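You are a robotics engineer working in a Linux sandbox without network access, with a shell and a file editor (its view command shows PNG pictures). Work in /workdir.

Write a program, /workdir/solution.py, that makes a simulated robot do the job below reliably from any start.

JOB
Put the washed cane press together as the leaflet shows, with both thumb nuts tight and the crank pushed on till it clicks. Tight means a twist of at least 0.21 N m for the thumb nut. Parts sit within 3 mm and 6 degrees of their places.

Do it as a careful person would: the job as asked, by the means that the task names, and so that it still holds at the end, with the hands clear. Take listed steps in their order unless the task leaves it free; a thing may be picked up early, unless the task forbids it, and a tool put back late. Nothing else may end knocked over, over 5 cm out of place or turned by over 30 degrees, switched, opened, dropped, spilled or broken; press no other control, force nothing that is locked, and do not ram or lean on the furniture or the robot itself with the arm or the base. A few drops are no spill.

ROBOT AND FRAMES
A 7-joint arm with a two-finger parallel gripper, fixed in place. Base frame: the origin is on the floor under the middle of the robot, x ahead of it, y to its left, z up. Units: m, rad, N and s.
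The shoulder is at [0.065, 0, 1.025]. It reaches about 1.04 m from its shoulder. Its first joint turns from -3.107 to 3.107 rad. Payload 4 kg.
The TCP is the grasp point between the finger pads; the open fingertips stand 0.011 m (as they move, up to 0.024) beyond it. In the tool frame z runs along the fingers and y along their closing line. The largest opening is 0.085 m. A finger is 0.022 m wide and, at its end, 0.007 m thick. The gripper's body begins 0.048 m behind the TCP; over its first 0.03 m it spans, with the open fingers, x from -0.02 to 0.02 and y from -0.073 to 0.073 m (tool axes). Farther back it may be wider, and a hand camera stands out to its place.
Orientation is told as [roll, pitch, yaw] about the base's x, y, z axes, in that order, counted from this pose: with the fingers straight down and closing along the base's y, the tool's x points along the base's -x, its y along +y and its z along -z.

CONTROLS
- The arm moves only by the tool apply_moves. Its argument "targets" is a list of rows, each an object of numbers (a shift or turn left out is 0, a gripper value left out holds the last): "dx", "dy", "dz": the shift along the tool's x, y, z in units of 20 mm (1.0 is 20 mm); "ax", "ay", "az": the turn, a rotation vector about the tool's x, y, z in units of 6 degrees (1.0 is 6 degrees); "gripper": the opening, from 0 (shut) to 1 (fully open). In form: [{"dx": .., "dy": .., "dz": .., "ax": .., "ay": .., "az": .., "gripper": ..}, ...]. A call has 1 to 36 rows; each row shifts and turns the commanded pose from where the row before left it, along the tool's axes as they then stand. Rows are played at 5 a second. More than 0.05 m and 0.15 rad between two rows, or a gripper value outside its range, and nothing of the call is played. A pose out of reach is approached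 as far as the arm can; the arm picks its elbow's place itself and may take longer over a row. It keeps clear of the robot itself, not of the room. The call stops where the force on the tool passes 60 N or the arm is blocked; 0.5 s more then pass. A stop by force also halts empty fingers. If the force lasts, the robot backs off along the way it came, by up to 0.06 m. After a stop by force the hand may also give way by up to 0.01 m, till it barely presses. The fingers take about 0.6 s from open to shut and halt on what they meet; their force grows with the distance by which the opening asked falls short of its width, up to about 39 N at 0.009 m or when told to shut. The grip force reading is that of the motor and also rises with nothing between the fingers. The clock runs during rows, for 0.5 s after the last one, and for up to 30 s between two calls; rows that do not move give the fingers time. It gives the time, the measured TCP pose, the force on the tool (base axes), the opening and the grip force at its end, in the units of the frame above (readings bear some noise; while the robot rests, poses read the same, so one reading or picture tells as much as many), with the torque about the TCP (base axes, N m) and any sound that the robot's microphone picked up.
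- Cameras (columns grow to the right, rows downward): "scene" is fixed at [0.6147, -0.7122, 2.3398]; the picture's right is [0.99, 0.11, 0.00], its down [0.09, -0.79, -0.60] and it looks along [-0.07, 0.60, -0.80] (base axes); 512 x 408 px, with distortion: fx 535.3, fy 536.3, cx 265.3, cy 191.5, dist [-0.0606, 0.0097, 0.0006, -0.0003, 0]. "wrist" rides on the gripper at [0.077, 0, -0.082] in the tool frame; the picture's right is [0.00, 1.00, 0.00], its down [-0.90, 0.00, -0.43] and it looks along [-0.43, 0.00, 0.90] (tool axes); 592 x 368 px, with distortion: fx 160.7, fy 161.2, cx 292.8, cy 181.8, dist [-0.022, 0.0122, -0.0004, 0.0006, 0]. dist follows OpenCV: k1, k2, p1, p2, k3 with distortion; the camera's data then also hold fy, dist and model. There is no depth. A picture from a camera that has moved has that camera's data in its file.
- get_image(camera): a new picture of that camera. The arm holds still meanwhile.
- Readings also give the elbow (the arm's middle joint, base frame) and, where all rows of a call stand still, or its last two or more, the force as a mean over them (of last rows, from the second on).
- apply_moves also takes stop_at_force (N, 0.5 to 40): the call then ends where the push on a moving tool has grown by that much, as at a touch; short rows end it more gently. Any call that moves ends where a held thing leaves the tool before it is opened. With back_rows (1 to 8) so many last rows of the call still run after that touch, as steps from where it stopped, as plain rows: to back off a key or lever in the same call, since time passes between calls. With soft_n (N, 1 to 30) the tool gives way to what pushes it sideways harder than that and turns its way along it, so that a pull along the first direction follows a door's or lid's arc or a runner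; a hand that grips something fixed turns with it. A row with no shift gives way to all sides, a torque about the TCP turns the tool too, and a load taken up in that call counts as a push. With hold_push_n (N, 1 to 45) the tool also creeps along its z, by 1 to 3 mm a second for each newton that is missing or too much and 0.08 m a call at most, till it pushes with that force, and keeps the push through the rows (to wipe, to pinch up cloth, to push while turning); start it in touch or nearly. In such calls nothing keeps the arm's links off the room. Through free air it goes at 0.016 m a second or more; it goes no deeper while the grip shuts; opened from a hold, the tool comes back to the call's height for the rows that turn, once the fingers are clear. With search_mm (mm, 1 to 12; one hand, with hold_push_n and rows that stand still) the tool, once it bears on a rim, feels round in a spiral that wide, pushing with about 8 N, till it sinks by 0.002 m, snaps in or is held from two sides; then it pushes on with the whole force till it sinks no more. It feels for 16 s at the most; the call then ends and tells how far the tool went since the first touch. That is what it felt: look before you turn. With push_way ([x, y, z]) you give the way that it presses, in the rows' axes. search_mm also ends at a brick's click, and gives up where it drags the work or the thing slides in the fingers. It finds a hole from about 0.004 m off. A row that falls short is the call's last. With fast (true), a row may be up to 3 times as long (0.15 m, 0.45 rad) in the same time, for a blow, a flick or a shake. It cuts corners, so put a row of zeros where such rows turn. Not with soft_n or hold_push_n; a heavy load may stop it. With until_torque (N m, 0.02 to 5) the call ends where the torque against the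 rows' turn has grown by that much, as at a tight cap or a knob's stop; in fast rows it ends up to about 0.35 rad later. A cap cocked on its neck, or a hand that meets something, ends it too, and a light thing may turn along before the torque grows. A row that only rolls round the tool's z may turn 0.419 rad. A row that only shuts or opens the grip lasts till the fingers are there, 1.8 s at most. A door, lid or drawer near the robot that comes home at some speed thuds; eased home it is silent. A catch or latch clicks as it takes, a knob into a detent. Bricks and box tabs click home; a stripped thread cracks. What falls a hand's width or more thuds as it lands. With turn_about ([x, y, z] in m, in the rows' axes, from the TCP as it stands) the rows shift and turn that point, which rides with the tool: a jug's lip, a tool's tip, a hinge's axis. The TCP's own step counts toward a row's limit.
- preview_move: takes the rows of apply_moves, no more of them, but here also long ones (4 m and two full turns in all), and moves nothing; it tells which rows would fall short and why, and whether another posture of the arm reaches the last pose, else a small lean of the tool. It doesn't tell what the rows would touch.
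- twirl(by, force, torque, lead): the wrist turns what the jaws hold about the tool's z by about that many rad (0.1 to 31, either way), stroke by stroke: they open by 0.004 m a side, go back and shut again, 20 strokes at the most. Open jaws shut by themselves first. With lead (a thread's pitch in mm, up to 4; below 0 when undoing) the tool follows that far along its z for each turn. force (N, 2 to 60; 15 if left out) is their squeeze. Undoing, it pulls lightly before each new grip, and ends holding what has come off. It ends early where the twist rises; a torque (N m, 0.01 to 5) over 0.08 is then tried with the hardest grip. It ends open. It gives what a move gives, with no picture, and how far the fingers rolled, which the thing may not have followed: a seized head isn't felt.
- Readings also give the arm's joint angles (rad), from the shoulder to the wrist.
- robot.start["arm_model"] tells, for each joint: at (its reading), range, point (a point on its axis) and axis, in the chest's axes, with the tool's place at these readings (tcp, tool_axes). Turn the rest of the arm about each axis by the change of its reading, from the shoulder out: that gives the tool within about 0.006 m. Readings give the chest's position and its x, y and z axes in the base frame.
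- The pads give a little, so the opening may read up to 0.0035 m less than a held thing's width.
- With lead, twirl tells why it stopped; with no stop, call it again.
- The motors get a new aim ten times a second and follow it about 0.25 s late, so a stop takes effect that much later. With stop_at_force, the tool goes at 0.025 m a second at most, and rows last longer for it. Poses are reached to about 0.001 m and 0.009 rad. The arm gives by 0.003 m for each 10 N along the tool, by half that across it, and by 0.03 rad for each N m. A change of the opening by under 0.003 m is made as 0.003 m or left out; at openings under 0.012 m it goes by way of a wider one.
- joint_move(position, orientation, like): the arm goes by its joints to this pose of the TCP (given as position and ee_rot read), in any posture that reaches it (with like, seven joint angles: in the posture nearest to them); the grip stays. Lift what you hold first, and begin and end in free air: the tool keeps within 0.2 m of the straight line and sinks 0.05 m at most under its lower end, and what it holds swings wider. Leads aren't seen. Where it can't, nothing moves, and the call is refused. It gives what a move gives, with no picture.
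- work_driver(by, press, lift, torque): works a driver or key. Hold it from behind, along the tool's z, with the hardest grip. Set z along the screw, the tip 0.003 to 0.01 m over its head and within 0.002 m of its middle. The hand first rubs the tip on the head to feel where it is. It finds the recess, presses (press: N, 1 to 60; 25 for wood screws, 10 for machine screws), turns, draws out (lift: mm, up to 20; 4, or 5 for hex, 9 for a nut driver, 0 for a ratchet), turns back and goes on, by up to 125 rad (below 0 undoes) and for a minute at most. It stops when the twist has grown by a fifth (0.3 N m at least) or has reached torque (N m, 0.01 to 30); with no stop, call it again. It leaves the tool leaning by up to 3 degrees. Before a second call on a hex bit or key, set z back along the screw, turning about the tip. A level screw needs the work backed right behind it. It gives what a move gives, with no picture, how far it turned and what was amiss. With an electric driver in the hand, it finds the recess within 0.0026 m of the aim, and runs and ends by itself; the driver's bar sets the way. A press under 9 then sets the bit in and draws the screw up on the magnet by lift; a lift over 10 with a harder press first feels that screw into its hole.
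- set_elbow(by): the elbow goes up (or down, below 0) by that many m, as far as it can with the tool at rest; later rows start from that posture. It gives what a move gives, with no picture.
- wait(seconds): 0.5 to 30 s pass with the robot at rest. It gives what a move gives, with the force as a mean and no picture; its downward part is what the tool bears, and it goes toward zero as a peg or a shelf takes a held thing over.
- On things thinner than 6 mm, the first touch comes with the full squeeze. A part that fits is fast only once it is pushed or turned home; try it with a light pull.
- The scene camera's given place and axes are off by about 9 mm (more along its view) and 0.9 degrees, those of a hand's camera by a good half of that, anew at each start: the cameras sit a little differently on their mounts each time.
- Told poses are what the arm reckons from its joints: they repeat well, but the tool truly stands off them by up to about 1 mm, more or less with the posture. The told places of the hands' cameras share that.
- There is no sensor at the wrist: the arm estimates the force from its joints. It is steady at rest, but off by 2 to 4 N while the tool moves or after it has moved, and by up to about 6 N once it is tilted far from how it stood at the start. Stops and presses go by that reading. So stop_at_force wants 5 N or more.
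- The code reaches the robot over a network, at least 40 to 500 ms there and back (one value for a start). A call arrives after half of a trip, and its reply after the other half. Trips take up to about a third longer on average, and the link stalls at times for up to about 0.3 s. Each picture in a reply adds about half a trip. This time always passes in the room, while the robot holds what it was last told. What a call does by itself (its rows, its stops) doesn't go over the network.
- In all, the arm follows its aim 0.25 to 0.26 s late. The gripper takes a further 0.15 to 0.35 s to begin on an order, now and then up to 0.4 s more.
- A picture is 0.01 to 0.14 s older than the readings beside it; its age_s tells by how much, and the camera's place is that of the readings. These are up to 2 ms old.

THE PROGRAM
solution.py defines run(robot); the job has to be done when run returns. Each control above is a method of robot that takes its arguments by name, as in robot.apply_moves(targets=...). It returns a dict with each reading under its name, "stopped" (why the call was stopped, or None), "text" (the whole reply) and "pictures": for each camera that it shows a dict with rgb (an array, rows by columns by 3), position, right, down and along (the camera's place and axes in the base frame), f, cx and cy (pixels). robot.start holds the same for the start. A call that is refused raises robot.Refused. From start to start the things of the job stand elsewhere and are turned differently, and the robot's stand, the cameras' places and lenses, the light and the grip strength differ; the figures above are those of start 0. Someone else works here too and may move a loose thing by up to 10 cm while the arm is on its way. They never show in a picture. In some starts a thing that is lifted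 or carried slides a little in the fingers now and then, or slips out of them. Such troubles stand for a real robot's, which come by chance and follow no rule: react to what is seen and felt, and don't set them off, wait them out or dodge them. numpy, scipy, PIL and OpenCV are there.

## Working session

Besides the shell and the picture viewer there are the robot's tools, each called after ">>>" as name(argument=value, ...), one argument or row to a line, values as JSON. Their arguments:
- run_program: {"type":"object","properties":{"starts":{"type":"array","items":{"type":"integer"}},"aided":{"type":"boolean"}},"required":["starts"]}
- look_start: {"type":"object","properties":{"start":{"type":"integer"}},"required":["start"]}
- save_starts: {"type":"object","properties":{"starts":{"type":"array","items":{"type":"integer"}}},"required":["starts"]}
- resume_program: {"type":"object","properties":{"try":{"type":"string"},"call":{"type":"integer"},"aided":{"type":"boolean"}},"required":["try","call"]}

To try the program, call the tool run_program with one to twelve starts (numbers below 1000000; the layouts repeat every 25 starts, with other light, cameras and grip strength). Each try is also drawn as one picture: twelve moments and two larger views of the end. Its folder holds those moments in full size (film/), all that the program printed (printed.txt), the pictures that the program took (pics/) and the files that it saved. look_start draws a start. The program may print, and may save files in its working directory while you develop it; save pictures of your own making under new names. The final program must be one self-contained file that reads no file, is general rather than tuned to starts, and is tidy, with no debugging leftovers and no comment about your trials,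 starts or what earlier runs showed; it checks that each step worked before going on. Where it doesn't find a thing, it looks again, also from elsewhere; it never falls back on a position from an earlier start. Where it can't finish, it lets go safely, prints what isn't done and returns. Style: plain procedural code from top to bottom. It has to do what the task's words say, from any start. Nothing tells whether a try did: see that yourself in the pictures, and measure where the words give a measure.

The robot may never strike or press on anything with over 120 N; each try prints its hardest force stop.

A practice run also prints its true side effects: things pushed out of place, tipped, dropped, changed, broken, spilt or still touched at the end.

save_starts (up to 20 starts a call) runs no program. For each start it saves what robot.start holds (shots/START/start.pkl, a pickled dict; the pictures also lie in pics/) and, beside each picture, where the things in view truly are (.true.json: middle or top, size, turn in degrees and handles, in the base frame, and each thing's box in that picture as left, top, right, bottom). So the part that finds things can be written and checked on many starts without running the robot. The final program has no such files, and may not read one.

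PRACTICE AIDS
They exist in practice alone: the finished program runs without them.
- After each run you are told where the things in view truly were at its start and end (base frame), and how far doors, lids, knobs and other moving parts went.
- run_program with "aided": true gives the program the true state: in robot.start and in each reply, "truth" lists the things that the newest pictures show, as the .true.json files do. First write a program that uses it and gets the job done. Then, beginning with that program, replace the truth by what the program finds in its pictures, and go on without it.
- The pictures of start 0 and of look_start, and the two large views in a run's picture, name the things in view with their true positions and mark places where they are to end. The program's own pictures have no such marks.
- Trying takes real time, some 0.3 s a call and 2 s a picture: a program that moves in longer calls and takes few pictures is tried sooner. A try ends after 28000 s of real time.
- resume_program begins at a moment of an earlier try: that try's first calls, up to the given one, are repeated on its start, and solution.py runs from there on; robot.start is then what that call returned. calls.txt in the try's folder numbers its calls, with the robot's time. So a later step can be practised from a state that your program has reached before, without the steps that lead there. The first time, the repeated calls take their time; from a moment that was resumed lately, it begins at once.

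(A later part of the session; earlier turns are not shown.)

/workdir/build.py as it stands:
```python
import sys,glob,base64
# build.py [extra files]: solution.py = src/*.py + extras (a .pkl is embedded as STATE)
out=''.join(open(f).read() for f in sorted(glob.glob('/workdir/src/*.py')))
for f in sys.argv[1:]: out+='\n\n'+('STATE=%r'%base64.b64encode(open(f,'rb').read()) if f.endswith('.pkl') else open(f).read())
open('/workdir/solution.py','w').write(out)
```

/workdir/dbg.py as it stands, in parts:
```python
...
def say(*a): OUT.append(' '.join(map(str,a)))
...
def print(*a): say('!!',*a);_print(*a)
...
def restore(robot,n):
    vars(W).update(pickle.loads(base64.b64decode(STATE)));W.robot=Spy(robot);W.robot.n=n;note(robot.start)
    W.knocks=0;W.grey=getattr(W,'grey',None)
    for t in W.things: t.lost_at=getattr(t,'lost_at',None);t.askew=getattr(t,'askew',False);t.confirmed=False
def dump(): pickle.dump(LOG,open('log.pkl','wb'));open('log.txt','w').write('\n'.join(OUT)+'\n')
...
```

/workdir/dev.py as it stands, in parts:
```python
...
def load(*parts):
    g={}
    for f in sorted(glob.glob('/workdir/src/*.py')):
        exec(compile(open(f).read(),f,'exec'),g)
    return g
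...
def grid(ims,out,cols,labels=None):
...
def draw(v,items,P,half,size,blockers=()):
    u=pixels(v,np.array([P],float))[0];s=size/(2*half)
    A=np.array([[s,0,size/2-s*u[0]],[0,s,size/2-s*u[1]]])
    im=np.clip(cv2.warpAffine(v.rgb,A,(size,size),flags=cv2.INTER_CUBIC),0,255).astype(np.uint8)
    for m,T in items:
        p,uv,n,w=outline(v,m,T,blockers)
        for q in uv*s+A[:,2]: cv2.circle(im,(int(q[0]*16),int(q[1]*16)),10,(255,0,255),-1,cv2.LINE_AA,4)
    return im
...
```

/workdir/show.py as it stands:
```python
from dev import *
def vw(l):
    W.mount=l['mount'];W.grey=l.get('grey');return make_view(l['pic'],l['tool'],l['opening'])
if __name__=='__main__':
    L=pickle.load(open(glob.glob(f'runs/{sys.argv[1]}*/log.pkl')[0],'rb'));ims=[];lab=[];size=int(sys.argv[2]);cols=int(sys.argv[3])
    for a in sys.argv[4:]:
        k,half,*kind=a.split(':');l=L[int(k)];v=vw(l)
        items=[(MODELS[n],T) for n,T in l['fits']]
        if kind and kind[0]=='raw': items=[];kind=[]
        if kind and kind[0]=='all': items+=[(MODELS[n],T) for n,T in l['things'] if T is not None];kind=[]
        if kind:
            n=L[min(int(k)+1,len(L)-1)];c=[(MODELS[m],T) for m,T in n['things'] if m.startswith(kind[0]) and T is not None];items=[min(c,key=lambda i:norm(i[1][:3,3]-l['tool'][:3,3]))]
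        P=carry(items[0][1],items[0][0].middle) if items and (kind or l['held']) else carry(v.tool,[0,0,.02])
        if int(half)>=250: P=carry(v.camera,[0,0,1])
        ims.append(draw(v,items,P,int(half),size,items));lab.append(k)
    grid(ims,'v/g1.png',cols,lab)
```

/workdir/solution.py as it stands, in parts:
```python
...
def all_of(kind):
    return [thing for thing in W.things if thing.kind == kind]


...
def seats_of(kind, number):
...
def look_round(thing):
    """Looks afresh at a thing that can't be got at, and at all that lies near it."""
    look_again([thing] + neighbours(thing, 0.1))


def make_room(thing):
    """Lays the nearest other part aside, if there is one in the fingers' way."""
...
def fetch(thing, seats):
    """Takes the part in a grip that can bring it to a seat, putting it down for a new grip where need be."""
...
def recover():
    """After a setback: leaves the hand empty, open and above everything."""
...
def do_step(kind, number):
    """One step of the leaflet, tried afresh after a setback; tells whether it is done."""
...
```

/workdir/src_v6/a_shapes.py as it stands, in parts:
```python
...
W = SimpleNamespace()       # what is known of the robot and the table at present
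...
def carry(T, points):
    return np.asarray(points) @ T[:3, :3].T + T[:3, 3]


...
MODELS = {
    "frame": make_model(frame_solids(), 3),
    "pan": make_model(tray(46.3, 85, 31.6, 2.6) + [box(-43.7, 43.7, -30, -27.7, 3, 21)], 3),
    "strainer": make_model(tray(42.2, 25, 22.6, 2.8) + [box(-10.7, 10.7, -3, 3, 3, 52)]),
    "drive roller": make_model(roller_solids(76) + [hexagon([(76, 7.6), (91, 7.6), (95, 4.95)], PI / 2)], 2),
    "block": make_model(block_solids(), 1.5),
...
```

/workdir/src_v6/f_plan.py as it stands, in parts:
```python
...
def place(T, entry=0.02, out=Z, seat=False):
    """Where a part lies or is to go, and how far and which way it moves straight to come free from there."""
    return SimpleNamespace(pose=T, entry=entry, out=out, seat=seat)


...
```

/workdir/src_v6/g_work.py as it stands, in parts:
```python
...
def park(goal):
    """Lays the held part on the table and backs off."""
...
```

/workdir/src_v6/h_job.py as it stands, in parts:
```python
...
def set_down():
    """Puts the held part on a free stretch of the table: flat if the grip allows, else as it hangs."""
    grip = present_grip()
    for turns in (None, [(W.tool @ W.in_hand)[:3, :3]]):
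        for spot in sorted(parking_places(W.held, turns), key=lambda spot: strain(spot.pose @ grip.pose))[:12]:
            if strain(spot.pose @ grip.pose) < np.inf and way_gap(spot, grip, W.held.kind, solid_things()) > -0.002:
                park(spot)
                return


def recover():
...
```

>>> run_program(
  starts=[154,155,156,157,158,159,160,161,162,163,164,165],
)

```text
start 154: the program ran to its end; ended at 1394 s after 555 calls; force stops 0; side effects: none; picture: runs/040_start154/film.png
truly, at the start (base frame, m): juice pan middle [0.37, 0.22, 0.756], turned -15.0 degrees; pulp strainer middle [0.579, -0.002, 0.766], turned -83.0 degrees; drive roller middle [0.555, -0.368, 0.773], turned 27.0 degrees; bearing block middle [0.682, -0.134, 0.758], turned 146.0 degrees; bearing block middle [0.417, -0.005, 0.758], turned 165.0 degrees; pressure roller middle [0.643, -0.404, 0.773], turned -22.0 degrees; top yoke middle [0.393, -0.115, 0.767], turned 11.0 degrees; thumb nut middle [0.506, 0.254, 0.749], turned -86.0 degrees; thumb nut middle [0.371, 0.073, 0.749], turned 61.0 degrees; press crank middle [0.355, -0.552, 0.753], turned -6.0 degrees; roller cradle middle [0.603, -0.38, 0.749], turned -120.0 degrees
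truly, at the end (base frame, m): juice pan middle [0.521, -0.201, 0.768], turned -90.0 degrees; pulp strainer middle [0.465, -0.201, 0.782], turned -90.0 degrees; drive roller middle [0.55, -0.213, 0.855], turned -180.0 degrees; bearing block middle [0.55, -0.255, 0.881], turned -90.0 degrees; pressure roller middle [0.55, -0.199, 0.908], turned -180.0 degrees; top yoke middle [0.551, -0.2, 0.945], turned -90.0 degrees; thumb nut middle [0.522, -0.145, 0.955], turned -158.0 degrees; thumb nut middle [0.578, -0.255, 0.955], turned 23.0 degrees; press crank middle [0.55, -0.325, 0.814], turned 180.0 degrees; roller cradle middle [0.601, -0.379, 0.749], turned -120.0 degrees; leaflet middle [0.845, -0.384, 0.873], turned -90.0 degrees
The press is put together.

start 155: the program ran to its end; ended at 1088 s after 515 calls; force stops 0; side effects: none; picture: runs/040_start155/film.png
truly, at the start (base frame, m): juice pan middle [0.188, 0.344, 0.756], turned -142.0 degrees; pulp strainer middle [0.395, 0.404, 0.766], turned 142.0 degrees; drive roller middle [0.747, 0.074, 0.773], turned 125.0 degrees; bearing block middle [0.5, 0.43, 0.758], turned -10.0 degrees; bearing block middle [0.442, 0.182, 0.758], turned -6.0 degrees; pressure roller middle [0.77, 0.166, 0.773], turned 77.0 degrees; top yoke middle [0.19, 0.577, 0.767], turned -155.0 degrees; thumb nut middle [0.334, 0.184, 0.749], turned 76.0 degrees; thumb nut middle [0.355, 0.262, 0.749], turned 37.0 degrees; press crank middle [0.716, -0.117, 0.753], turned 73.0 degrees
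truly, at the end (base frame, m): juice pan middle [0.545, 0.262, 0.768], turned -45.0 degrees; pulp strainer middle [0.506, 0.223, 0.782], turned 135.0 degrees; drive roller middle [0.574, 0.273, 0.855], turned -135.0 degrees; bearing block middle [0.604, 0.244, 0.881], turned -45.0 degrees; bearing block middle [0.527, 0.322, 0.881], turned -45.0 degrees; pressure roller middle [0.565, 0.283, 0.908], turned 45.0 degrees; top yoke middle [0.567, 0.283, 0.945], turned 135.0 degrees; thumb nut middle [0.507, 0.302, 0.955], turned 75.0 degrees; thumb nut middle [0.624, 0.264, 0.955], turned 17.0 degrees; press crank middle [0.655, 0.195, 0.814], turned 45.0 degrees; roller cradle middle [0.751, 0.122, 0.749], turned -22.0 degrees; leaflet middle [0.967, 0.283, 0.873], turned -48.0 degrees
The press is put together.

start 156: the program ran to its end; ended at 1344 s after 621 calls; force stops 0; side effects: none; picture: runs/040_start156/film.png
truly, at the start (base frame, m): juice pan middle [0.472, 0.49, 0.756], turned 118.0 degrees; pulp strainer middle [0.663, 0.423, 0.766], turned 9.0 degrees; drive roller middle [0.632, 0.174, 0.773], turned 78.0 degrees; bearing block middle [0.239, 0.303, 0.758], turned -26.0 degrees; bearing block middle [0.363, 0.288, 0.758], turned 61.0 degrees; pressure roller middle [0.716, 0.219, 0.773], turned 29.0 degrees; top yoke middle [0.332, 0.636, 0.766], turned 171.0 degrees; thumb nut middle [0.232, 0.47, 0.749], turned -62.0 degrees; thumb nut middle [0.087, 0.421, 0.749], turned 81.0 degrees; press crank middle [0.677, -0.011, 0.753], turned 35.0 degrees
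truly, at the end (base frame, m): juice pan middle [0.51, 0.297, 0.768], turned -45.0 degrees; pulp strainer middle [0.471, 0.258, 0.782], turned -45.0 degrees; drive roller middle [0.54, 0.309, 0.855], turned 45.0 degrees; bearing block middle [0.57, 0.279, 0.881], turned -45.0 degrees; pressure roller middle [0.53, 0.318, 0.908], turned 45.0 degrees; top yoke middle [0.531, 0.318, 0.945], turned 135.0 degrees; thumb nut middle [0.472, 0.337, 0.955], turned -92.0 degrees; thumb nut middle [0.589, 0.299, 0.955], turned -7.0 degrees; press crank middle [0.62, 0.229, 0.814], turned -136.0 degrees; roller cradle middle [0.673, 0.207, 0.749], turned -73.0 degrees; leaflet middle [0.942, 0.293, 0.873], turned -35.0 degrees
Setback: the pan left the fingers
Setback: the crank left the fingers
The press is put together.

start 157: the program ran to its end; ended at 1203 s after 551 calls; force stops 0; side effects: none; picture: runs/040_start157/film.png
truly, at the start (base frame, m): juice pan middle [0.378, 0.36, 0.756], turned -28.0 degrees; pulp strainer middle [0.618, 0.476, 0.766], turned 147.0 degrees; drive roller middle [0.676, 0.189, 0.773], turned 120.0 degrees; bearing block middle [0.534, 0.131, 0.758], turned -136.0 degrees; bearing block middle [0.566, 0.088, 0.758], turned 140.0 degrees; pressure roller middle [0.707, 0.279, 0.773], turned 71.0 degrees; top yoke middle [0.483, 0.668, 0.767], turned -42.0 degrees; thumb nut middle [0.245, 0.442, 0.749], turned -17.0 degrees; thumb nut middle [0.189, 0.397, 0.749], turned 15.0 degrees; press crank middle [0.663, -0.019, 0.753], turned 37.0 degrees
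truly, at the end (base frame, m): juice pan middle [0.546, 0.332, 0.768], turned -44.0 degrees; pulp strainer middle [0.507, 0.292, 0.782], turned 135.0 degrees; drive roller middle [0.575, 0.345, 0.855], turned -135.0 degrees; bearing block middle [0.604, 0.315, 0.881], turned -45.0 degrees; pressure roller middle [0.565, 0.353, 0.908], turned 45.0 degrees; top yoke middle [0.567, 0.353, 0.945], turned -45.0 degrees; thumb nut middle [0.507, 0.373, 0.955], turned -49.0 degrees; thumb nut middle [0.624, 0.334, 0.955], turned -6.0 degrees; press crank middle [0.654, 0.264, 0.814], turned -135.0 degrees; roller cradle middle [0.685, 0.236, 0.749], turned -28.0 degrees; leaflet middle [0.957, 0.357, 0.873], turned -53.0 degrees
The press is put together.

start 158: the program ran to its end; ended at 1276 s after 632 calls; force stops 0; side effects: none; picture: runs/040_start158/film.png
truly, at the start (base frame, m): juice pan middle [0.372, 0.398, 0.756], turned 137.0 degrees; pulp strainer middle [0.605, 0.57, 0.766], turned -61.0 degrees; drive roller middle [0.684, 0.134, 0.773], turned 89.0 degrees; bearing block middle [0.574, -0.075, 0.758], turned 161.0 degrees; bearing block middle [0.295, 0.476, 0.758], turned 7.0 degrees; pressure roller middle [0.758, 0.194, 0.773], turned 40.0 degrees; top yoke middle [0.37, 0.702, 0.77], turned -76.0 degrees; thumb nut middle [0.381, 0.237, 0.749], turned -127.0 degrees; thumb nut middle [0.246, 0.337, 0.749], turned -61.0 degrees; press crank middle [0.73, -0.05, 0.753], turned 47.0 degrees
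truly, at the end (base frame, m): juice pan middle [0.511, 0.297, 0.768], turned -45.0 degrees; pulp strainer middle [0.472, 0.257, 0.782], turned -45.0 degrees; drive roller middle [0.539, 0.309, 0.855], turned -135.0 degrees; bearing block middle [0.491, 0.357, 0.881], turned 135.0 degrees; bearing block middle [0.569, 0.279, 0.881], turned -45.0 degrees; pressure roller middle [0.53, 0.319, 0.908], turned 45.0 degrees; top yoke middle [0.531, 0.317, 0.945], turned 135.0 degrees; thumb nut middle [0.589, 0.299, 0.955], turned -146.0 degrees; thumb nut middle [0.472, 0.337, 0.955], turned -63.0 degrees; press crank middle [0.62, 0.23, 0.814], turned 45.0 degrees; roller cradle middle [0.717, 0.17, 0.749], turned -59.0 degrees; leaflet middle [0.915, 0.346, 0.873], turned -52.0 degrees
Setback: the nut left the fingers
Setback: the crank has slid too far in the fingers
The press is put together.

start 159: the program ran to its end; ended at 1275 s after 563 calls; force stops 0; side effects: none; picture: runs/040_start159/film.png
truly, at the start (base frame, m): juice pan middle [0.329, 0.416, 0.756], turned 116.0 degrees; pulp strainer middle [0.637, 0.454, 0.766], turned -43.0 degrees; drive roller middle [0.608, 0.224, 0.773], turned 109.0 degrees; bearing block middle [0.207, 0.465, 0.758], turned -160.0 degrees; bearing block middle [0.42, 0.109, 0.758], turned 115.0 degrees; pressure roller middle [0.656, 0.306, 0.773], turned 60.0 degrees; top yoke middle [0.119, 0.711, 0.767], turned 130.0 degrees; thumb nut middle [0.32, 0.17, 0.749], turned 73.0 degrees; thumb nut middle [0.516, 0.556, 0.749], turned -157.0 degrees; press crank middle [0.724, 0.053, 0.753], turned 50.0 degrees
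truly, at the end (base frame, m): juice pan middle [0.474, 0.332, 0.768], turned -45.0 degrees; pulp strainer middle [0.433, 0.292, 0.782], turned -45.0 degrees; drive roller middle [0.504, 0.345, 0.855], turned -135.0 degrees; bearing block middle [0.534, 0.315, 0.881], turned 135.0 degrees; pressure roller middle [0.494, 0.354, 0.908], turned 45.0 degrees; top yoke middle [0.496, 0.353, 0.945], turned -45.0 degrees; thumb nut middle [0.436, 0.373, 0.955], turned 77.0 degrees; thumb nut middle [0.554, 0.334, 0.955], turned 177.0 degrees; press crank middle [0.583, 0.265, 0.814], turned -135.0 degrees; roller cradle middle [0.626, 0.269, 0.749], turned -39.0 degrees; leaflet middle [0.932, 0.339, 0.873], turned -41.0 degrees
The press is put together.

start 160: the program ran to its end; ended at 1246 s after 527 calls; force stops 0; side effects: none; picture: runs/040_start160/film.png
truly, at the start (base frame, m): juice pan middle [0.486, 0.486, 0.756], turned 89.0 degrees; pulp strainer middle [0.253, 0.367, 0.766], turned -165.0 degrees; drive roller middle [0.644, 0.181, 0.773], turned 116.0 degrees; bearing block middle [0.433, 0.168, 0.758], turned -56.0 degrees; bearing block middle [0.296, 0.267, 0.758], turned 2.0 degrees; pressure roller middle [0.681, 0.268, 0.773], turned 68.0 degrees; top yoke middle [0.219, 0.548, 0.766], turned 73.0 degrees; thumb nut middle [0.421, 0.649, 0.749], turned -163.0 degrees; thumb nut middle [0.119, 0.408, 0.749], turned 172.0 degrees; press crank middle [0.737, -0.038, 0.753], turned 8.0 degrees
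truly, at the end (base frame, m): juice pan middle [0.511, 0.296, 0.768], turned -45.0 degrees; pulp strainer middle [0.472, 0.256, 0.782], turned 135.0 degrees; drive roller middle [0.54, 0.309, 0.855], turned -135.0 degrees; bearing block middle [0.569, 0.28, 0.881], turned -45.0 degrees; pressure roller middle [0.53, 0.318, 0.908], turned 45.0 degrees; top yoke middle [0.53, 0.318, 0.945], turned -45.0 degrees; thumb nut middle [0.589, 0.299, 0.955], turned 149.0 degrees; thumb nut middle [0.472, 0.337, 0.955], turned 119.0 degrees; press crank middle [0.619, 0.229, 0.814], turned -135.0 degrees; roller cradle middle [0.656, 0.227, 0.749], turned -31.0 degrees; leaflet middle [0.863, 0.405, 0.873], turned -42.0 degrees
The press is put together.

start 161: the program ran to its end; ended at 1173 s after 561 calls; force stops 0; side effects: none; picture: runs/040_start161/film.png
truly, at the start (base frame, m): juice pan middle [0.305, 0.249, 0.756], turned -152.0 degrees; pulp strainer middle [0.418, 0.389, 0.766], turned 46.0 degrees; drive roller middle [0.569, 0.116, 0.773], turned 69.0 degrees; bearing block middle [0.153, 0.508, 0.758], turned 97.0 degrees; bearing block middle [0.368, 0.126, 0.758], turned -84.0 degrees; pressure roller middle [0.658, 0.148, 0.773], turned 20.0 degrees; top yoke middle [0.208, 0.672, 0.767], turned -74.0 degrees; thumb nut middle [0.352, 0.441, 0.749], turned 85.0 degrees; thumb nut middle [0.46, 0.555, 0.749], turned 102.0 degrees; press crank middle [0.788, -0.012, 0.753], turned 37.0 degrees
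truly, at the end (base frame, m): juice pan middle [0.509, 0.298, 0.768], turned -45.0 degrees; pulp strainer middle [0.47, 0.258, 0.782], turned -45.0 degrees; drive roller middle [0.54, 0.309, 0.855], turned -135.0 degrees; bearing block middle [0.569, 0.28, 0.881], turned -45.0 degrees; pressure roller middle [0.53, 0.319, 0.908], turned -135.0 degrees; top yoke middle [0.532, 0.318, 0.945], turned 135.0 degrees; thumb nut middle [0.472, 0.337, 0.955], turned 49.0 degrees; thumb nut middle [0.589, 0.299, 0.955], turned 29.0 degrees; press crank middle [0.619, 0.23, 0.814], turned -137.0 degrees; roller cradle middle [0.61, 0.138, 0.749], turned -78.0 degrees; leaflet middle [0.885, 0.246, 0.873], turned -43.0 degrees
The press is put together.

start 162: the program ran to its end; ended at 1397 s after 575 calls; force stops 0; side effects: none; picture: runs/040_start162/film.png
truly, at the start (base frame, m): juice pan middle [0.277, 0.473, 0.756], turned 135.0 degrees; pulp strainer middle [0.402, 0.556, 0.766], turned 148.0 degrees; drive roller middle [0.595, 0.242, 0.773], turned 106.0 degrees; bearing block middle [0.193, 0.544, 0.758], turned -88.0 degrees; bearing block middle [0.331, 0.197, 0.758], turned -159.0 degrees; pressure roller middle [0.647, 0.322, 0.773], turned 58.0 degrees; top yoke middle [0.33, 0.71, 0.77], turned -115.0 degrees; thumb nut middle [0.135, 0.411, 0.749], turned -144.0 degrees; thumb nut middle [0.223, 0.342, 0.749], turned 0.0 degrees; press crank middle [0.529, 0.119, 0.753], turned 61.0 degrees
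truly, at the end (base frame, m): juice pan middle [0.44, 0.367, 0.768], turned -45.0 degrees; pulp strainer middle [0.401, 0.326, 0.782], turned 135.0 degrees; drive roller middle [0.469, 0.379, 0.855], turned -135.0 degrees; bearing block middle [0.42, 0.428, 0.881], turned -45.0 degrees; bearing block middle [0.498, 0.35, 0.881], turned 135.0 degrees; pressure roller middle [0.459, 0.39, 0.908], turned 45.0 degrees; top yoke middle [0.46, 0.388, 0.945], turned 135.0 degrees; thumb nut middle [0.518, 0.37, 0.955], turned 164.0 degrees; thumb nut middle [0.401, 0.408, 0.955], turned -33.0 degrees; press crank middle [0.549, 0.301, 0.814], turned 45.0 degrees; roller cradle middle [0.615, 0.286, 0.749], turned -41.0 degrees; leaflet middle [0.752, 0.459, 0.873], turned -50.0 degrees
The press is put together.

start 163: the program ran to its end; ended at 1269 s after 549 calls; force stops 0; side effects: none; picture: runs/040_start163/film.png
truly, at the start (base frame, m): juice pan middle [0.261, 0.343, 0.756], turned 118.0 degrees; pulp strainer middle [0.325, 0.514, 0.766], turned -71.0 degrees; drive roller middle [0.653, 0.174, 0.773], turned 97.0 degrees; bearing block middle [0.21, 0.483, 0.758], turned 176.0 degrees; bearing block middle [0.344, 0.208, 0.758], turned 31.0 degrees; pressure roller middle [0.717, 0.244, 0.773], turned 48.0 degrees; top yoke middle [0.246, 0.669, 0.77], turned 90.0 degrees; thumb nut middle [0.538, 0.58, 0.749], turned 117.0 degrees; thumb nut middle [0.127, 0.441, 0.749], turned -13.0 degrees; press crank middle [0.754, 0.032, 0.753], turned 37.0 degrees
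truly, at the end (base frame, m): juice pan middle [0.475, 0.332, 0.768], turned -45.0 degrees; pulp strainer middle [0.437, 0.292, 0.782], turned 135.0 degrees; drive roller middle [0.505, 0.344, 0.855], turned -135.0 degrees; bearing block middle [0.534, 0.315, 0.881], turned -45.0 degrees; pressure roller middle [0.494, 0.354, 0.908], turned -135.0 degrees; top yoke middle [0.495, 0.353, 0.945], turned -45.0 degrees; thumb nut middle [0.554, 0.334, 0.955], turned 88.0 degrees; thumb nut middle [0.436, 0.373, 0.955], turned -77.0 degrees; press crank middle [0.583, 0.264, 0.814], turned -135.0 degrees; roller cradle middle [0.679, 0.213, 0.749], turned -51.0 degrees; leaflet middle [0.864, 0.343, 0.873], turned -46.0 degrees
The press is put together.

start 164: the program ran to its end; ended at 1249 s after 587 calls; force stops 0; side effects: none; picture: runs/040_start164/film.png
truly, at the start (base frame, m): juice pan middle [0.223, 0.397, 0.756], turned 12.0 degrees; pulp strainer middle [0.473, 0.599, 0.766], turned -42.0 degrees; drive roller middle [0.516, 0.209, 0.773], turned 98.0 degrees; bearing block middle [0.405, 0.5, 0.758], turned 4.0 degrees; bearing block middle [0.325, 0.249, 0.758], turned -150.0 degrees; pressure roller middle [0.579, 0.28, 0.773], turned 49.0 degrees; top yoke middle [0.267, 0.677, 0.77], turned -29.0 degrees; thumb nut middle [0.191, 0.576, 0.749], turned 79.0 degrees; thumb nut middle [0.376, 0.551, 0.749], turned -52.0 degrees; press crank middle [0.591, 0.009, 0.753], turned 58.0 degrees
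truly, at the end (base frame, m): juice pan middle [0.439, 0.367, 0.768], turned -45.0 degrees; pulp strainer middle [0.4, 0.328, 0.782], turned -45.0 degrees; drive roller middle [0.468, 0.38, 0.855], turned -135.0 degrees; bearing block middle [0.498, 0.35, 0.881], turned 135.0 degrees; pressure roller middle [0.46, 0.389, 0.908], turned 45.0 degrees; top yoke middle [0.46, 0.388, 0.945], turned 135.0 degrees; thumb nut middle [0.401, 0.408, 0.955], turned 10.0 degrees; thumb nut middle [0.518, 0.37, 0.955], turned -77.0 degrees; press crank middle [0.549, 0.301, 0.814], turned 45.0 degrees; roller cradle middle [0.542, 0.249, 0.749], turned -50.0 degrees; leaflet middle [0.802, 0.388, 0.873], turned -31.0 degrees
Setback: the strainer left the fingers
The press is put together.

start 165: the program ran to its end; ended at 1375 s after 607 calls; force stops 0; side effects: none; picture: runs/040_start165/film.png
truly, at the start (base frame, m): juice pan middle [0.284, 0.348, 0.756], turned 130.0 degrees; pulp strainer middle [0.51, 0.525, 0.766], turned -106.0 degrees; drive roller middle [0.662, 0.186, 0.773], turned 109.0 degrees; bearing block middle [0.492, 0.101, 0.758], turned 57.0 degrees; bearing block middle [0.532, 0.221, 0.758], turned 105.0 degrees; pressure roller middle [0.709, 0.268, 0.773], turned 60.0 degrees; top yoke middle [0.181, 0.653, 0.77], turned 14.0 degrees; thumb nut middle [0.198, 0.387, 0.749], turned -48.0 degrees; thumb nut middle [0.178, 0.477, 0.749], turned -102.0 degrees; press crank middle [0.68, -0.013, 0.753], turned 28.0 degrees
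truly, at the end (base frame, m): juice pan middle [0.474, 0.331, 0.768], turned -45.0 degrees; pulp strainer middle [0.436, 0.291, 0.782], turned 135.0 degrees; drive roller middle [0.504, 0.345, 0.855], turned -135.0 degrees; bearing block middle [0.534, 0.315, 0.881], turned 135.0 degrees; pressure roller middle [0.494, 0.354, 0.908], turned 45.0 degrees; top yoke middle [0.495, 0.354, 0.945], turned -45.0 degrees; thumb nut middle [0.436, 0.373, 0.955], turned -81.0 degrees; thumb nut middle [0.554, 0.334, 0.955], turned -155.0 degrees; press crank middle [0.583, 0.264, 0.814], turned -135.0 degrees; roller cradle middle [0.679, 0.231, 0.749], turned -39.0 degrees; leaflet middle [0.899, 0.323, 0.873], turned -48.0 degrees
Setback: the pan left the fingers
Setback: the yoke left the fingers
The press is put together.
```

```bash
cd /workdir; python rep.py 040 | grep -v "held\[.*moved\|^== \|put together\|^  search \[1 2" | awk '/crank\[/{last=$0;next} /^##/{if(last)print last;last=""} {print} END{print last}' | cut -c1-150
```

```text
## 040_start154
  search [34 35] True [block 0.54]
  close_in[32..35] False -
!! refused joint_move it found no way there; nothing moved [-0.43  0.8   0.01  0.92 -0.74  1.35 -1.6 ] [-0.81  0.24  0.    1.96 -1.14  0.63  1.68]
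  crank[86] -0.2 mm -1.2 deg -
## 040_start155
  crank[81] -0.3 mm 1.3 deg -
## 040_start156
  #48 apply_moves {} stopped in row 5: the held thing left the tool; the commanded pose is  [0.4, -0.3, -1.6] {}
!! Setback: the pan left the fingers
  search [13 14] True [pan 0.66]
  #535 apply_moves {} stopped in row 8: the held thing left the tool; the commanded pose is  [3.8, -0.1, 0.5] {}
!! Setback: the crank left the fingers
  search [85 86] True [crank 0.3]
  search [87 88 89 90 91 92 93] False [crank 0.68]
  crank[100] 0.4 mm -0.6 deg -
## 040_start157
  crank[83] -0.3 mm -1.6 deg -
## 040_start158
  #407 joint_move {} the held thing left the tool; the commanded pose is now the measured o [1.4, -1.5, -1.2] {'heard': 'thud'}
!! Setback: the nut left the fingers
  search [70 71] True [nut 0.67]
  held[84] #531 0.66 WIDE [1.0, 1.6, 27.6] [-16.4, -23.1, 1.8] open 24.9 -
!! Setback: the crank has slid too far in the fingers
  search [91 92] True [crank 0.75]
  close_in[90..92] False -
  crank[100] 0.0 mm 2.5 deg -
## 040_start159
  search [69 70] True [nut 0.77]
  close_in[67..70] False -
  crank[86] -0.6 mm -1.3 deg -
## 040_start160
  #414 apply_moves {'hold_push_n': 8, 'search_mm': 4} stopped in row 3: it sank and bears again, or is held from two sides;  [-0.5, -0.5, 1.2] {'the t
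  crank[82] -0.4 mm -1.1 deg -
## 040_start161
  plan crank None
  plan crank ([7.0, 0.0, 0.0], [0.0, 1.0, 0.0], 'lean 0/0', False, '[-173.1, -56.4, 13.0][0.0, 0.0, 74.9]')
  crank[88] -0.6 mm -0.2 deg -
## 040_start162
  close_in[53..53] False -
  close_in[54..55] False -
  crank[86] 0.5 mm 2.4 deg -
## 040_start163
  close_in[53..53] False -
  close_in[54..54] False -
  held[81] #512 0.68 WIDE [0.8, 0.6, 3.2] [-1.1, -2.0, 1.2] open 26.0 -
  crank[85] -0.3 mm -2.3 deg -
## 040_start164
  held[13] #50 0.50 WIDE [-3.6, -0.1, 1.2] [0.2, -0.3, 0.2] open 2.9 -
  search [20 21] True [strain 0.54]
  close_in[18..21] False -
  #112 apply_moves {} stopped in row 8: the held thing left the tool; the commanded pose is  [0.1, -0.7, 0.0] {'heard': 'thud'}
!! Setback: the strainer left the fingers
  search [25 26] True [strain 0.59]
  seated[33] False 0.53 [0.1, -6.2, 10.2][-0.6, 0.6, 0.8] -
  close_in[65..66] False -
  crank[95] -0.9 mm 1.4 deg -
## 040_start165
  #47 apply_moves {} stopped in row 5: the held thing left the tool; the commanded pose is  [0.9, -2.3, -1.6] {}
!! Setback: the pan left the fingers
  search [13 14] True [pan 0.59]
  #310 apply_moves {} stopped in row 4: the held thing left the tool; the commanded pose is  [-0.5, -1.1, -2.1] {}
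!! Setback: the yoke left the fingers
  search [60 61] True [yoke 0.74]
  moved[69] yoke rest -
  search [70 71] True [yoke r 0.77]
  close_in[69..71] False -
  crank[95] -0.2 mm -2.4 deg -
```

```bash
cd /workdir && python - <<'E'
from dev import *
from show import vw
ims=[]
for d,ks,after in (('runs/040_start156',(85,86),94),('runs/037_start136',(81,82),90)):
    L=pickle.load(open(d+'/log.pkl','rb'));T=[T for n,T in L[after]['things'] if n=='crank'][0]
    T0=[T for n,T in L[ks[0]-4]['things'] if n=='crank'][0];m=MODELS['crank'].middle
    print(carry(T0,m).round(3),carry(T,m).round(3),T[:3,2].round(2),L[ks[0]]['tool'][:3,3].round(3))
    for k in ks: v=vw(L[k]);ims.append(draw(v,[(MODELS['crank'],T)],carry(T,m),110,330))
grid(ims,'v/g1.png',4)
E
```

```text
[ 0.677 -0.011  0.754] [0.532 0.173 0.754] [ 0.  0. -1.] [ 0.676 -0.01   1.011]
[ 0.788 -0.013  0.753] [0.518 0.104 0.758] [-0.08 -0.02  1.  ] [0.713 0.112 1.01 ]
```

View /workdir/v/g1.png

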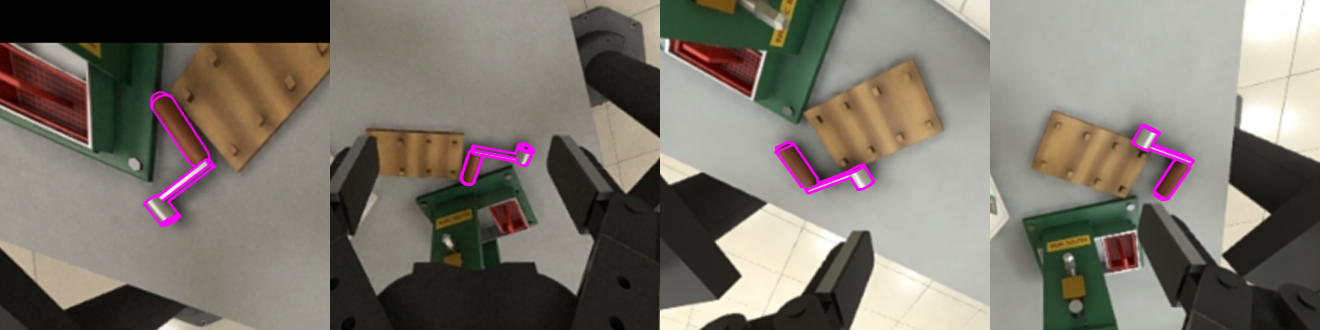

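```bash
cd /workdir && python build.py && python t45.py && grep -n -i "open(\|import\|truth\|debug\|todo\|start [0-9]\|trial" solution.py; grep -c "#" solution.py; grep -n "  # " solution.py | cut -c1-170; sed -n '/^def look_round/,/^def fetch/p;/^def recover/,$p' solution.py; md5sum solution.py
```

```text
unused globals ['run']
attrs never read []
long lines []
1654 lines
7:from functools import lru_cache
8:from itertools import product
9:from types import SimpleNamespace
11:import cv2
12:import numpy as np
13:from numpy.linalg import inv, norm
14:from scipy.spatial import ConvexHull
15:from scipy.spatial.transform import Rotation
17
20:W = SimpleNamespace()       # what is known of the robot and the table at present
780:        count = 10 if shows.colour == "steel" else 4      # steel is as grey as much else
855:        aside = -excess / (axes[:, 0] @ spot.way) if lean else 0     # a leaning pad holds nearer to its lower corner
950:    if thing.kind == "crank":       # it can only be pushed on straight when held by the hub
1024:LEFTMOST = 1.55     # the farthest that the arm swings left to look round; beyond is the robot's mast
1134:    if cradle.pose is None and all(roller.pose is not None for roller in rollers):      # it lies hidden under them
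1308:    leeway = 0.002 if W.held.kind == "pan" else 0.005      # the ribs that the pan may land on are low
def look_round(thing):
    """Looks afresh at a thing that can't be got at, and at all that lies near it."""
    look_again([thing] + neighbours(thing, 0.1))


def make_room(thing):
    """Lays the nearest other part aside, if there is one in the fingers' way."""
    def distance(other):
        return gap(MODELS[other.kind], other.pose, MODELS[thing.kind], thing.pose)

    others = [other for other in neighbours(thing, 0.15) if other.kind in PINCHES and distance(other) < 0.03]
    if others:
        nearest = min(others, key=distance)
        goal = take(nearest, [place(spot.pose, seat=True) for spot in parking_places(nearest)])
        park(place(goal.pose))


def fetch(thing, seats):
def recover():
    """After a setback: leaves the hand empty, open and above everything."""
    knocks = W.knocks
    for _ in range(3):
        try:
            if W.held:
                set_down()
            elif W.grip and W.opening < W.grip.opening - 0.003:
                set_fingers(W.grip.opening)
            if W.tool[2, 3] < W.table + 0.29:
                move(free_way_up(backed_off(W.tool, 0.02), W.table + 0.3))
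            return
        except (Setback, W.robot.Refused) as trouble:
            print("Setback:", trouble)
            if W.knocks > knocks:
                return


def do_step(kind, number):
    """One step of the leaflet, tried afresh after a setback; tells whether it is done."""
    things = sorted((thing for thing in all_of(kind) if not thing.fixed), key=lambda thing: thing.pose is None)
    thing, remedy, blocks = things[0], None, 0
    for _ in range(12):
        try:
            if remedy and thing.pose is not None:
                remedy(thing)
            remedy = None
            if fit_part(thing, number):
                thing.fixed = True
                return True
            print(f"Setback: the {kind} doesn't sit in its place")
        except (Setback, W.robot.Refused) as trouble:
            print("Setback:", trouble)
            recover()
            blocks += isinstance(trouble, NoWay)
            remedy = (make_room, look_round)[blocks % 2] if isinstance(trouble, NoWay) else None
        if W.knocks > 1 or W.held:
            break
    return False


STEPS = (("pan", 0), ("strainer", 0), ("drive roller", 0), ("block", 0), ("block", 1), ("pressure roller", 0),
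         ("yoke", 0), ("nut", 0), ("nut", 1), ("crank", 0))


def run(robot):
    W.robot, W.mount, W.grey, W.table = robot, CAMERA_MOUNT, None, USUAL_TABLE
    W.held, W.grip, W.clicked, W.knocks = None, None, False, 0
    W.things = [SimpleNamespace(kind=kind, pose=None, fixed=kind not in LOOSE_KINDS, askew=False, confirmed=False,
                                lost_at=None) for kind in ("frame", "leaflet") + LOOSE_KINDS]
    note(robot.start)
    left = list(STEPS)
    try:
        survey()
        while left and do_step(*left[0]):
            left.pop(0)
    except (Setback, robot.Refused) as trouble:
        print("Setback:", trouble)
    recover()
    print("Not done: " + ", ".join(kind for kind, _ in left) if left else "The press is put together.")
45072980433ed0cca74d471826959243  solution.py
```

```bash
cd /workdir && python - <<'E'
def sub(f,a,b,n=1):
    s=open('src/'+f).read();assert s.count(a)==n,(f,a,s.count(a));open('src/'+f,'w').write(s.replace(a,b))
sub('h_job.py','''"""Puts the held part on a free stretch of the table: flat if the grip allows, else as it hangs."""''','''"""Puts the held part on a free stretch of the table, flat or else as it hangs; failing that, back where it lay."""''')
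sub('h_job.py','''                park(spot)
                return
''','''                park(spot)
                return
    park(place(W.held.pose))
''')
E
grep "== block" runs/040_start157/log.txt; cat ex16.py | head -20
```

```text
== block 152 t 289.8
== block 193 t 348.9
def run(robot):
  try:
    restore(robot,N);thing=all_of(KIND)[0]
    for k in range(3):
        try:
            goal=fetch(thing,seats_of(KIND,0));set_down();recover();break
        except (Setback,W.robot.Refused) as e:
            print('Setback',e);recover()
  finally: dump()
N=131;KIND='yoke'
```

```bash
cd /workdir && cat > ex17.py <<'E'
def run(robot):
  global parking_places
  try:
    restore(robot,152);thing=all_of('block')[0]
    say('== look_round');look_round(thing);say([(t.kind,t.confirmed) for t in W.things])
    say('== make_room');make_room(thing);recover()
    say('== put back');fetch(thing,seats_of('block',0));keep=parking_places;parking_places=lambda *a:[]
    recover();parking_places=keep;say('held',W.held is not None,W.tool[:3,3])
    say('== steps',do_step('block',0),do_step('block',1))
  finally: dump()
E
python build.py runs/040_start157/state_152.pkl dbg.py ex17.py && python -c "import ast;ast.parse(open('solution.py').read());print('ok')"
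```

```text
ok
```

>>> resume_program(
  try="runs/040_start157",
  call=152,
)

```text
start 157: the program ran to its end; ended at 536 s after 144 calls; force stops 0; side effects: none; picture: runs/041_start157/film.png
truly, at the start (base frame, m): juice pan middle [0.378, 0.36, 0.756], turned -28.0 degrees; pulp strainer middle [0.618, 0.476, 0.766], turned 147.0 degrees; drive roller middle [0.676, 0.189, 0.773], turned 120.0 degrees; bearing block middle [0.534, 0.131, 0.758], turned -136.0 degrees; bearing block middle [0.566, 0.088, 0.758], turned 140.0 degrees; pressure roller middle [0.707, 0.279, 0.773], turned 71.0 degrees; top yoke middle [0.483, 0.668, 0.767], turned -42.0 degrees; thumb nut middle [0.245, 0.442, 0.749], turned -17.0 degrees; thumb nut middle [0.189, 0.397, 0.749], turned 15.0 degrees; press crank middle [0.663, -0.019, 0.753], turned 37.0 degrees
truly, at the end (base frame, m): juice pan middle [0.546, 0.332, 0.768], turned -44.0 degrees; pulp strainer middle [0.507, 0.292, 0.782], turned 135.0 degrees; drive roller middle [0.575, 0.344, 0.855], turned 45.0 degrees; bearing block middle [0.605, 0.315, 0.881], turned -45.0 degrees; bearing block middle [0.527, 0.392, 0.881], turned 135.0 degrees; pressure roller middle [0.707, 0.278, 0.773], turned 63.0 degrees; top yoke middle [0.483, 0.668, 0.767], turned -42.0 degrees; thumb nut middle [0.245, 0.442, 0.749], turned -17.0 degrees; thumb nut middle [0.189, 0.397, 0.749], turned 15.0 degrees; press crank middle [0.663, -0.019, 0.753], turned 37.0 degrees; roller cradle middle [0.686, 0.237, 0.749], turned -27.0 degrees; yoke rest middle [0.329, 0.605, 0.752], turned -45.0 degrees; leaflet middle [0.957, 0.357, 0.873], turned -53.0 degrees
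```

```bash
cd /workdir && grep -v "held\[\|stop_at_force': 6" runs/041_start157/log.txt | cut -c1-170; python build.py && python t45.py && rm -rf src_v7 && cp -r src src_v7 && cp solution.py final_v7.py && md5sum solution.py
```

```text
== look_round
  search [0, 1] True [('block', 0.57), ('block', 0.34), ('cradle', 0.66)]
[('frame', False), ('leaflet', False), ('yoke', False), ('strainer', False), ('crank', False), ('pan', False), ('pressure roller', False), ('drive roller', False), ('bloc
== make_room
  plan block ([0.0, 0.0, 27.0], [1.0, 0.0, 0.0], 'lean 0/0', True, '[-186.2, -119.6, 0.0][-0.0, 0.0, -165.1]')
  close_in[2..3] True -
  put [1.0, -0.3, 0.3][0.1, -0.1, 0.1]
== put back
  plan block ([0.0, 0.0, 27.0], [1.0, 0.0, 0.0], 'lean 6/6', True, '[55.0, 0.0, 123.0][0.0, 0.0, 180.0]')
  close_in[8..9] True -
  put [0.5, 0.1, 0.2][0.4, 0.1, 0.0]
held False [0.5358 0.1289 1.0393]
== block 227 t 429.1
  plan block ([0.0, 0.0, 27.0], [1.0, 0.0, 0.0], 'lean 6/6', True, '[55.0, 0.0, 123.0][0.0, 0.0, 180.0]')
  close_in[14..15] True -
  put [-0.1, -0.3, -0.3][-0.4, 0.2, 0.3]
  seated[20] True 0.66 [-0.0, -0.2, -0.1][0.0, -0.0, 0.0] -
== block 261 t 481.4
  plan block ([0.0, 0.0, 27.0], [1.0, 0.0, 0.0], 'lean 6/6', True, '[-55.0, -0.0, 123.0][0.0, 0.0, 180.0]')
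  close_in[21..22] True -
  put [-0.4, 0.1, -0.2][0.0, -0.0, -0.2]
  seated[27] True 0.62 [-0.3, -0.1, -0.0][0.0, -0.1, 0.0] -
== steps True True
unused globals ['run']
attrs never read []
long lines []
1655 lines
4a88fb2d9bca48222f873d3865383360  solution.py
```

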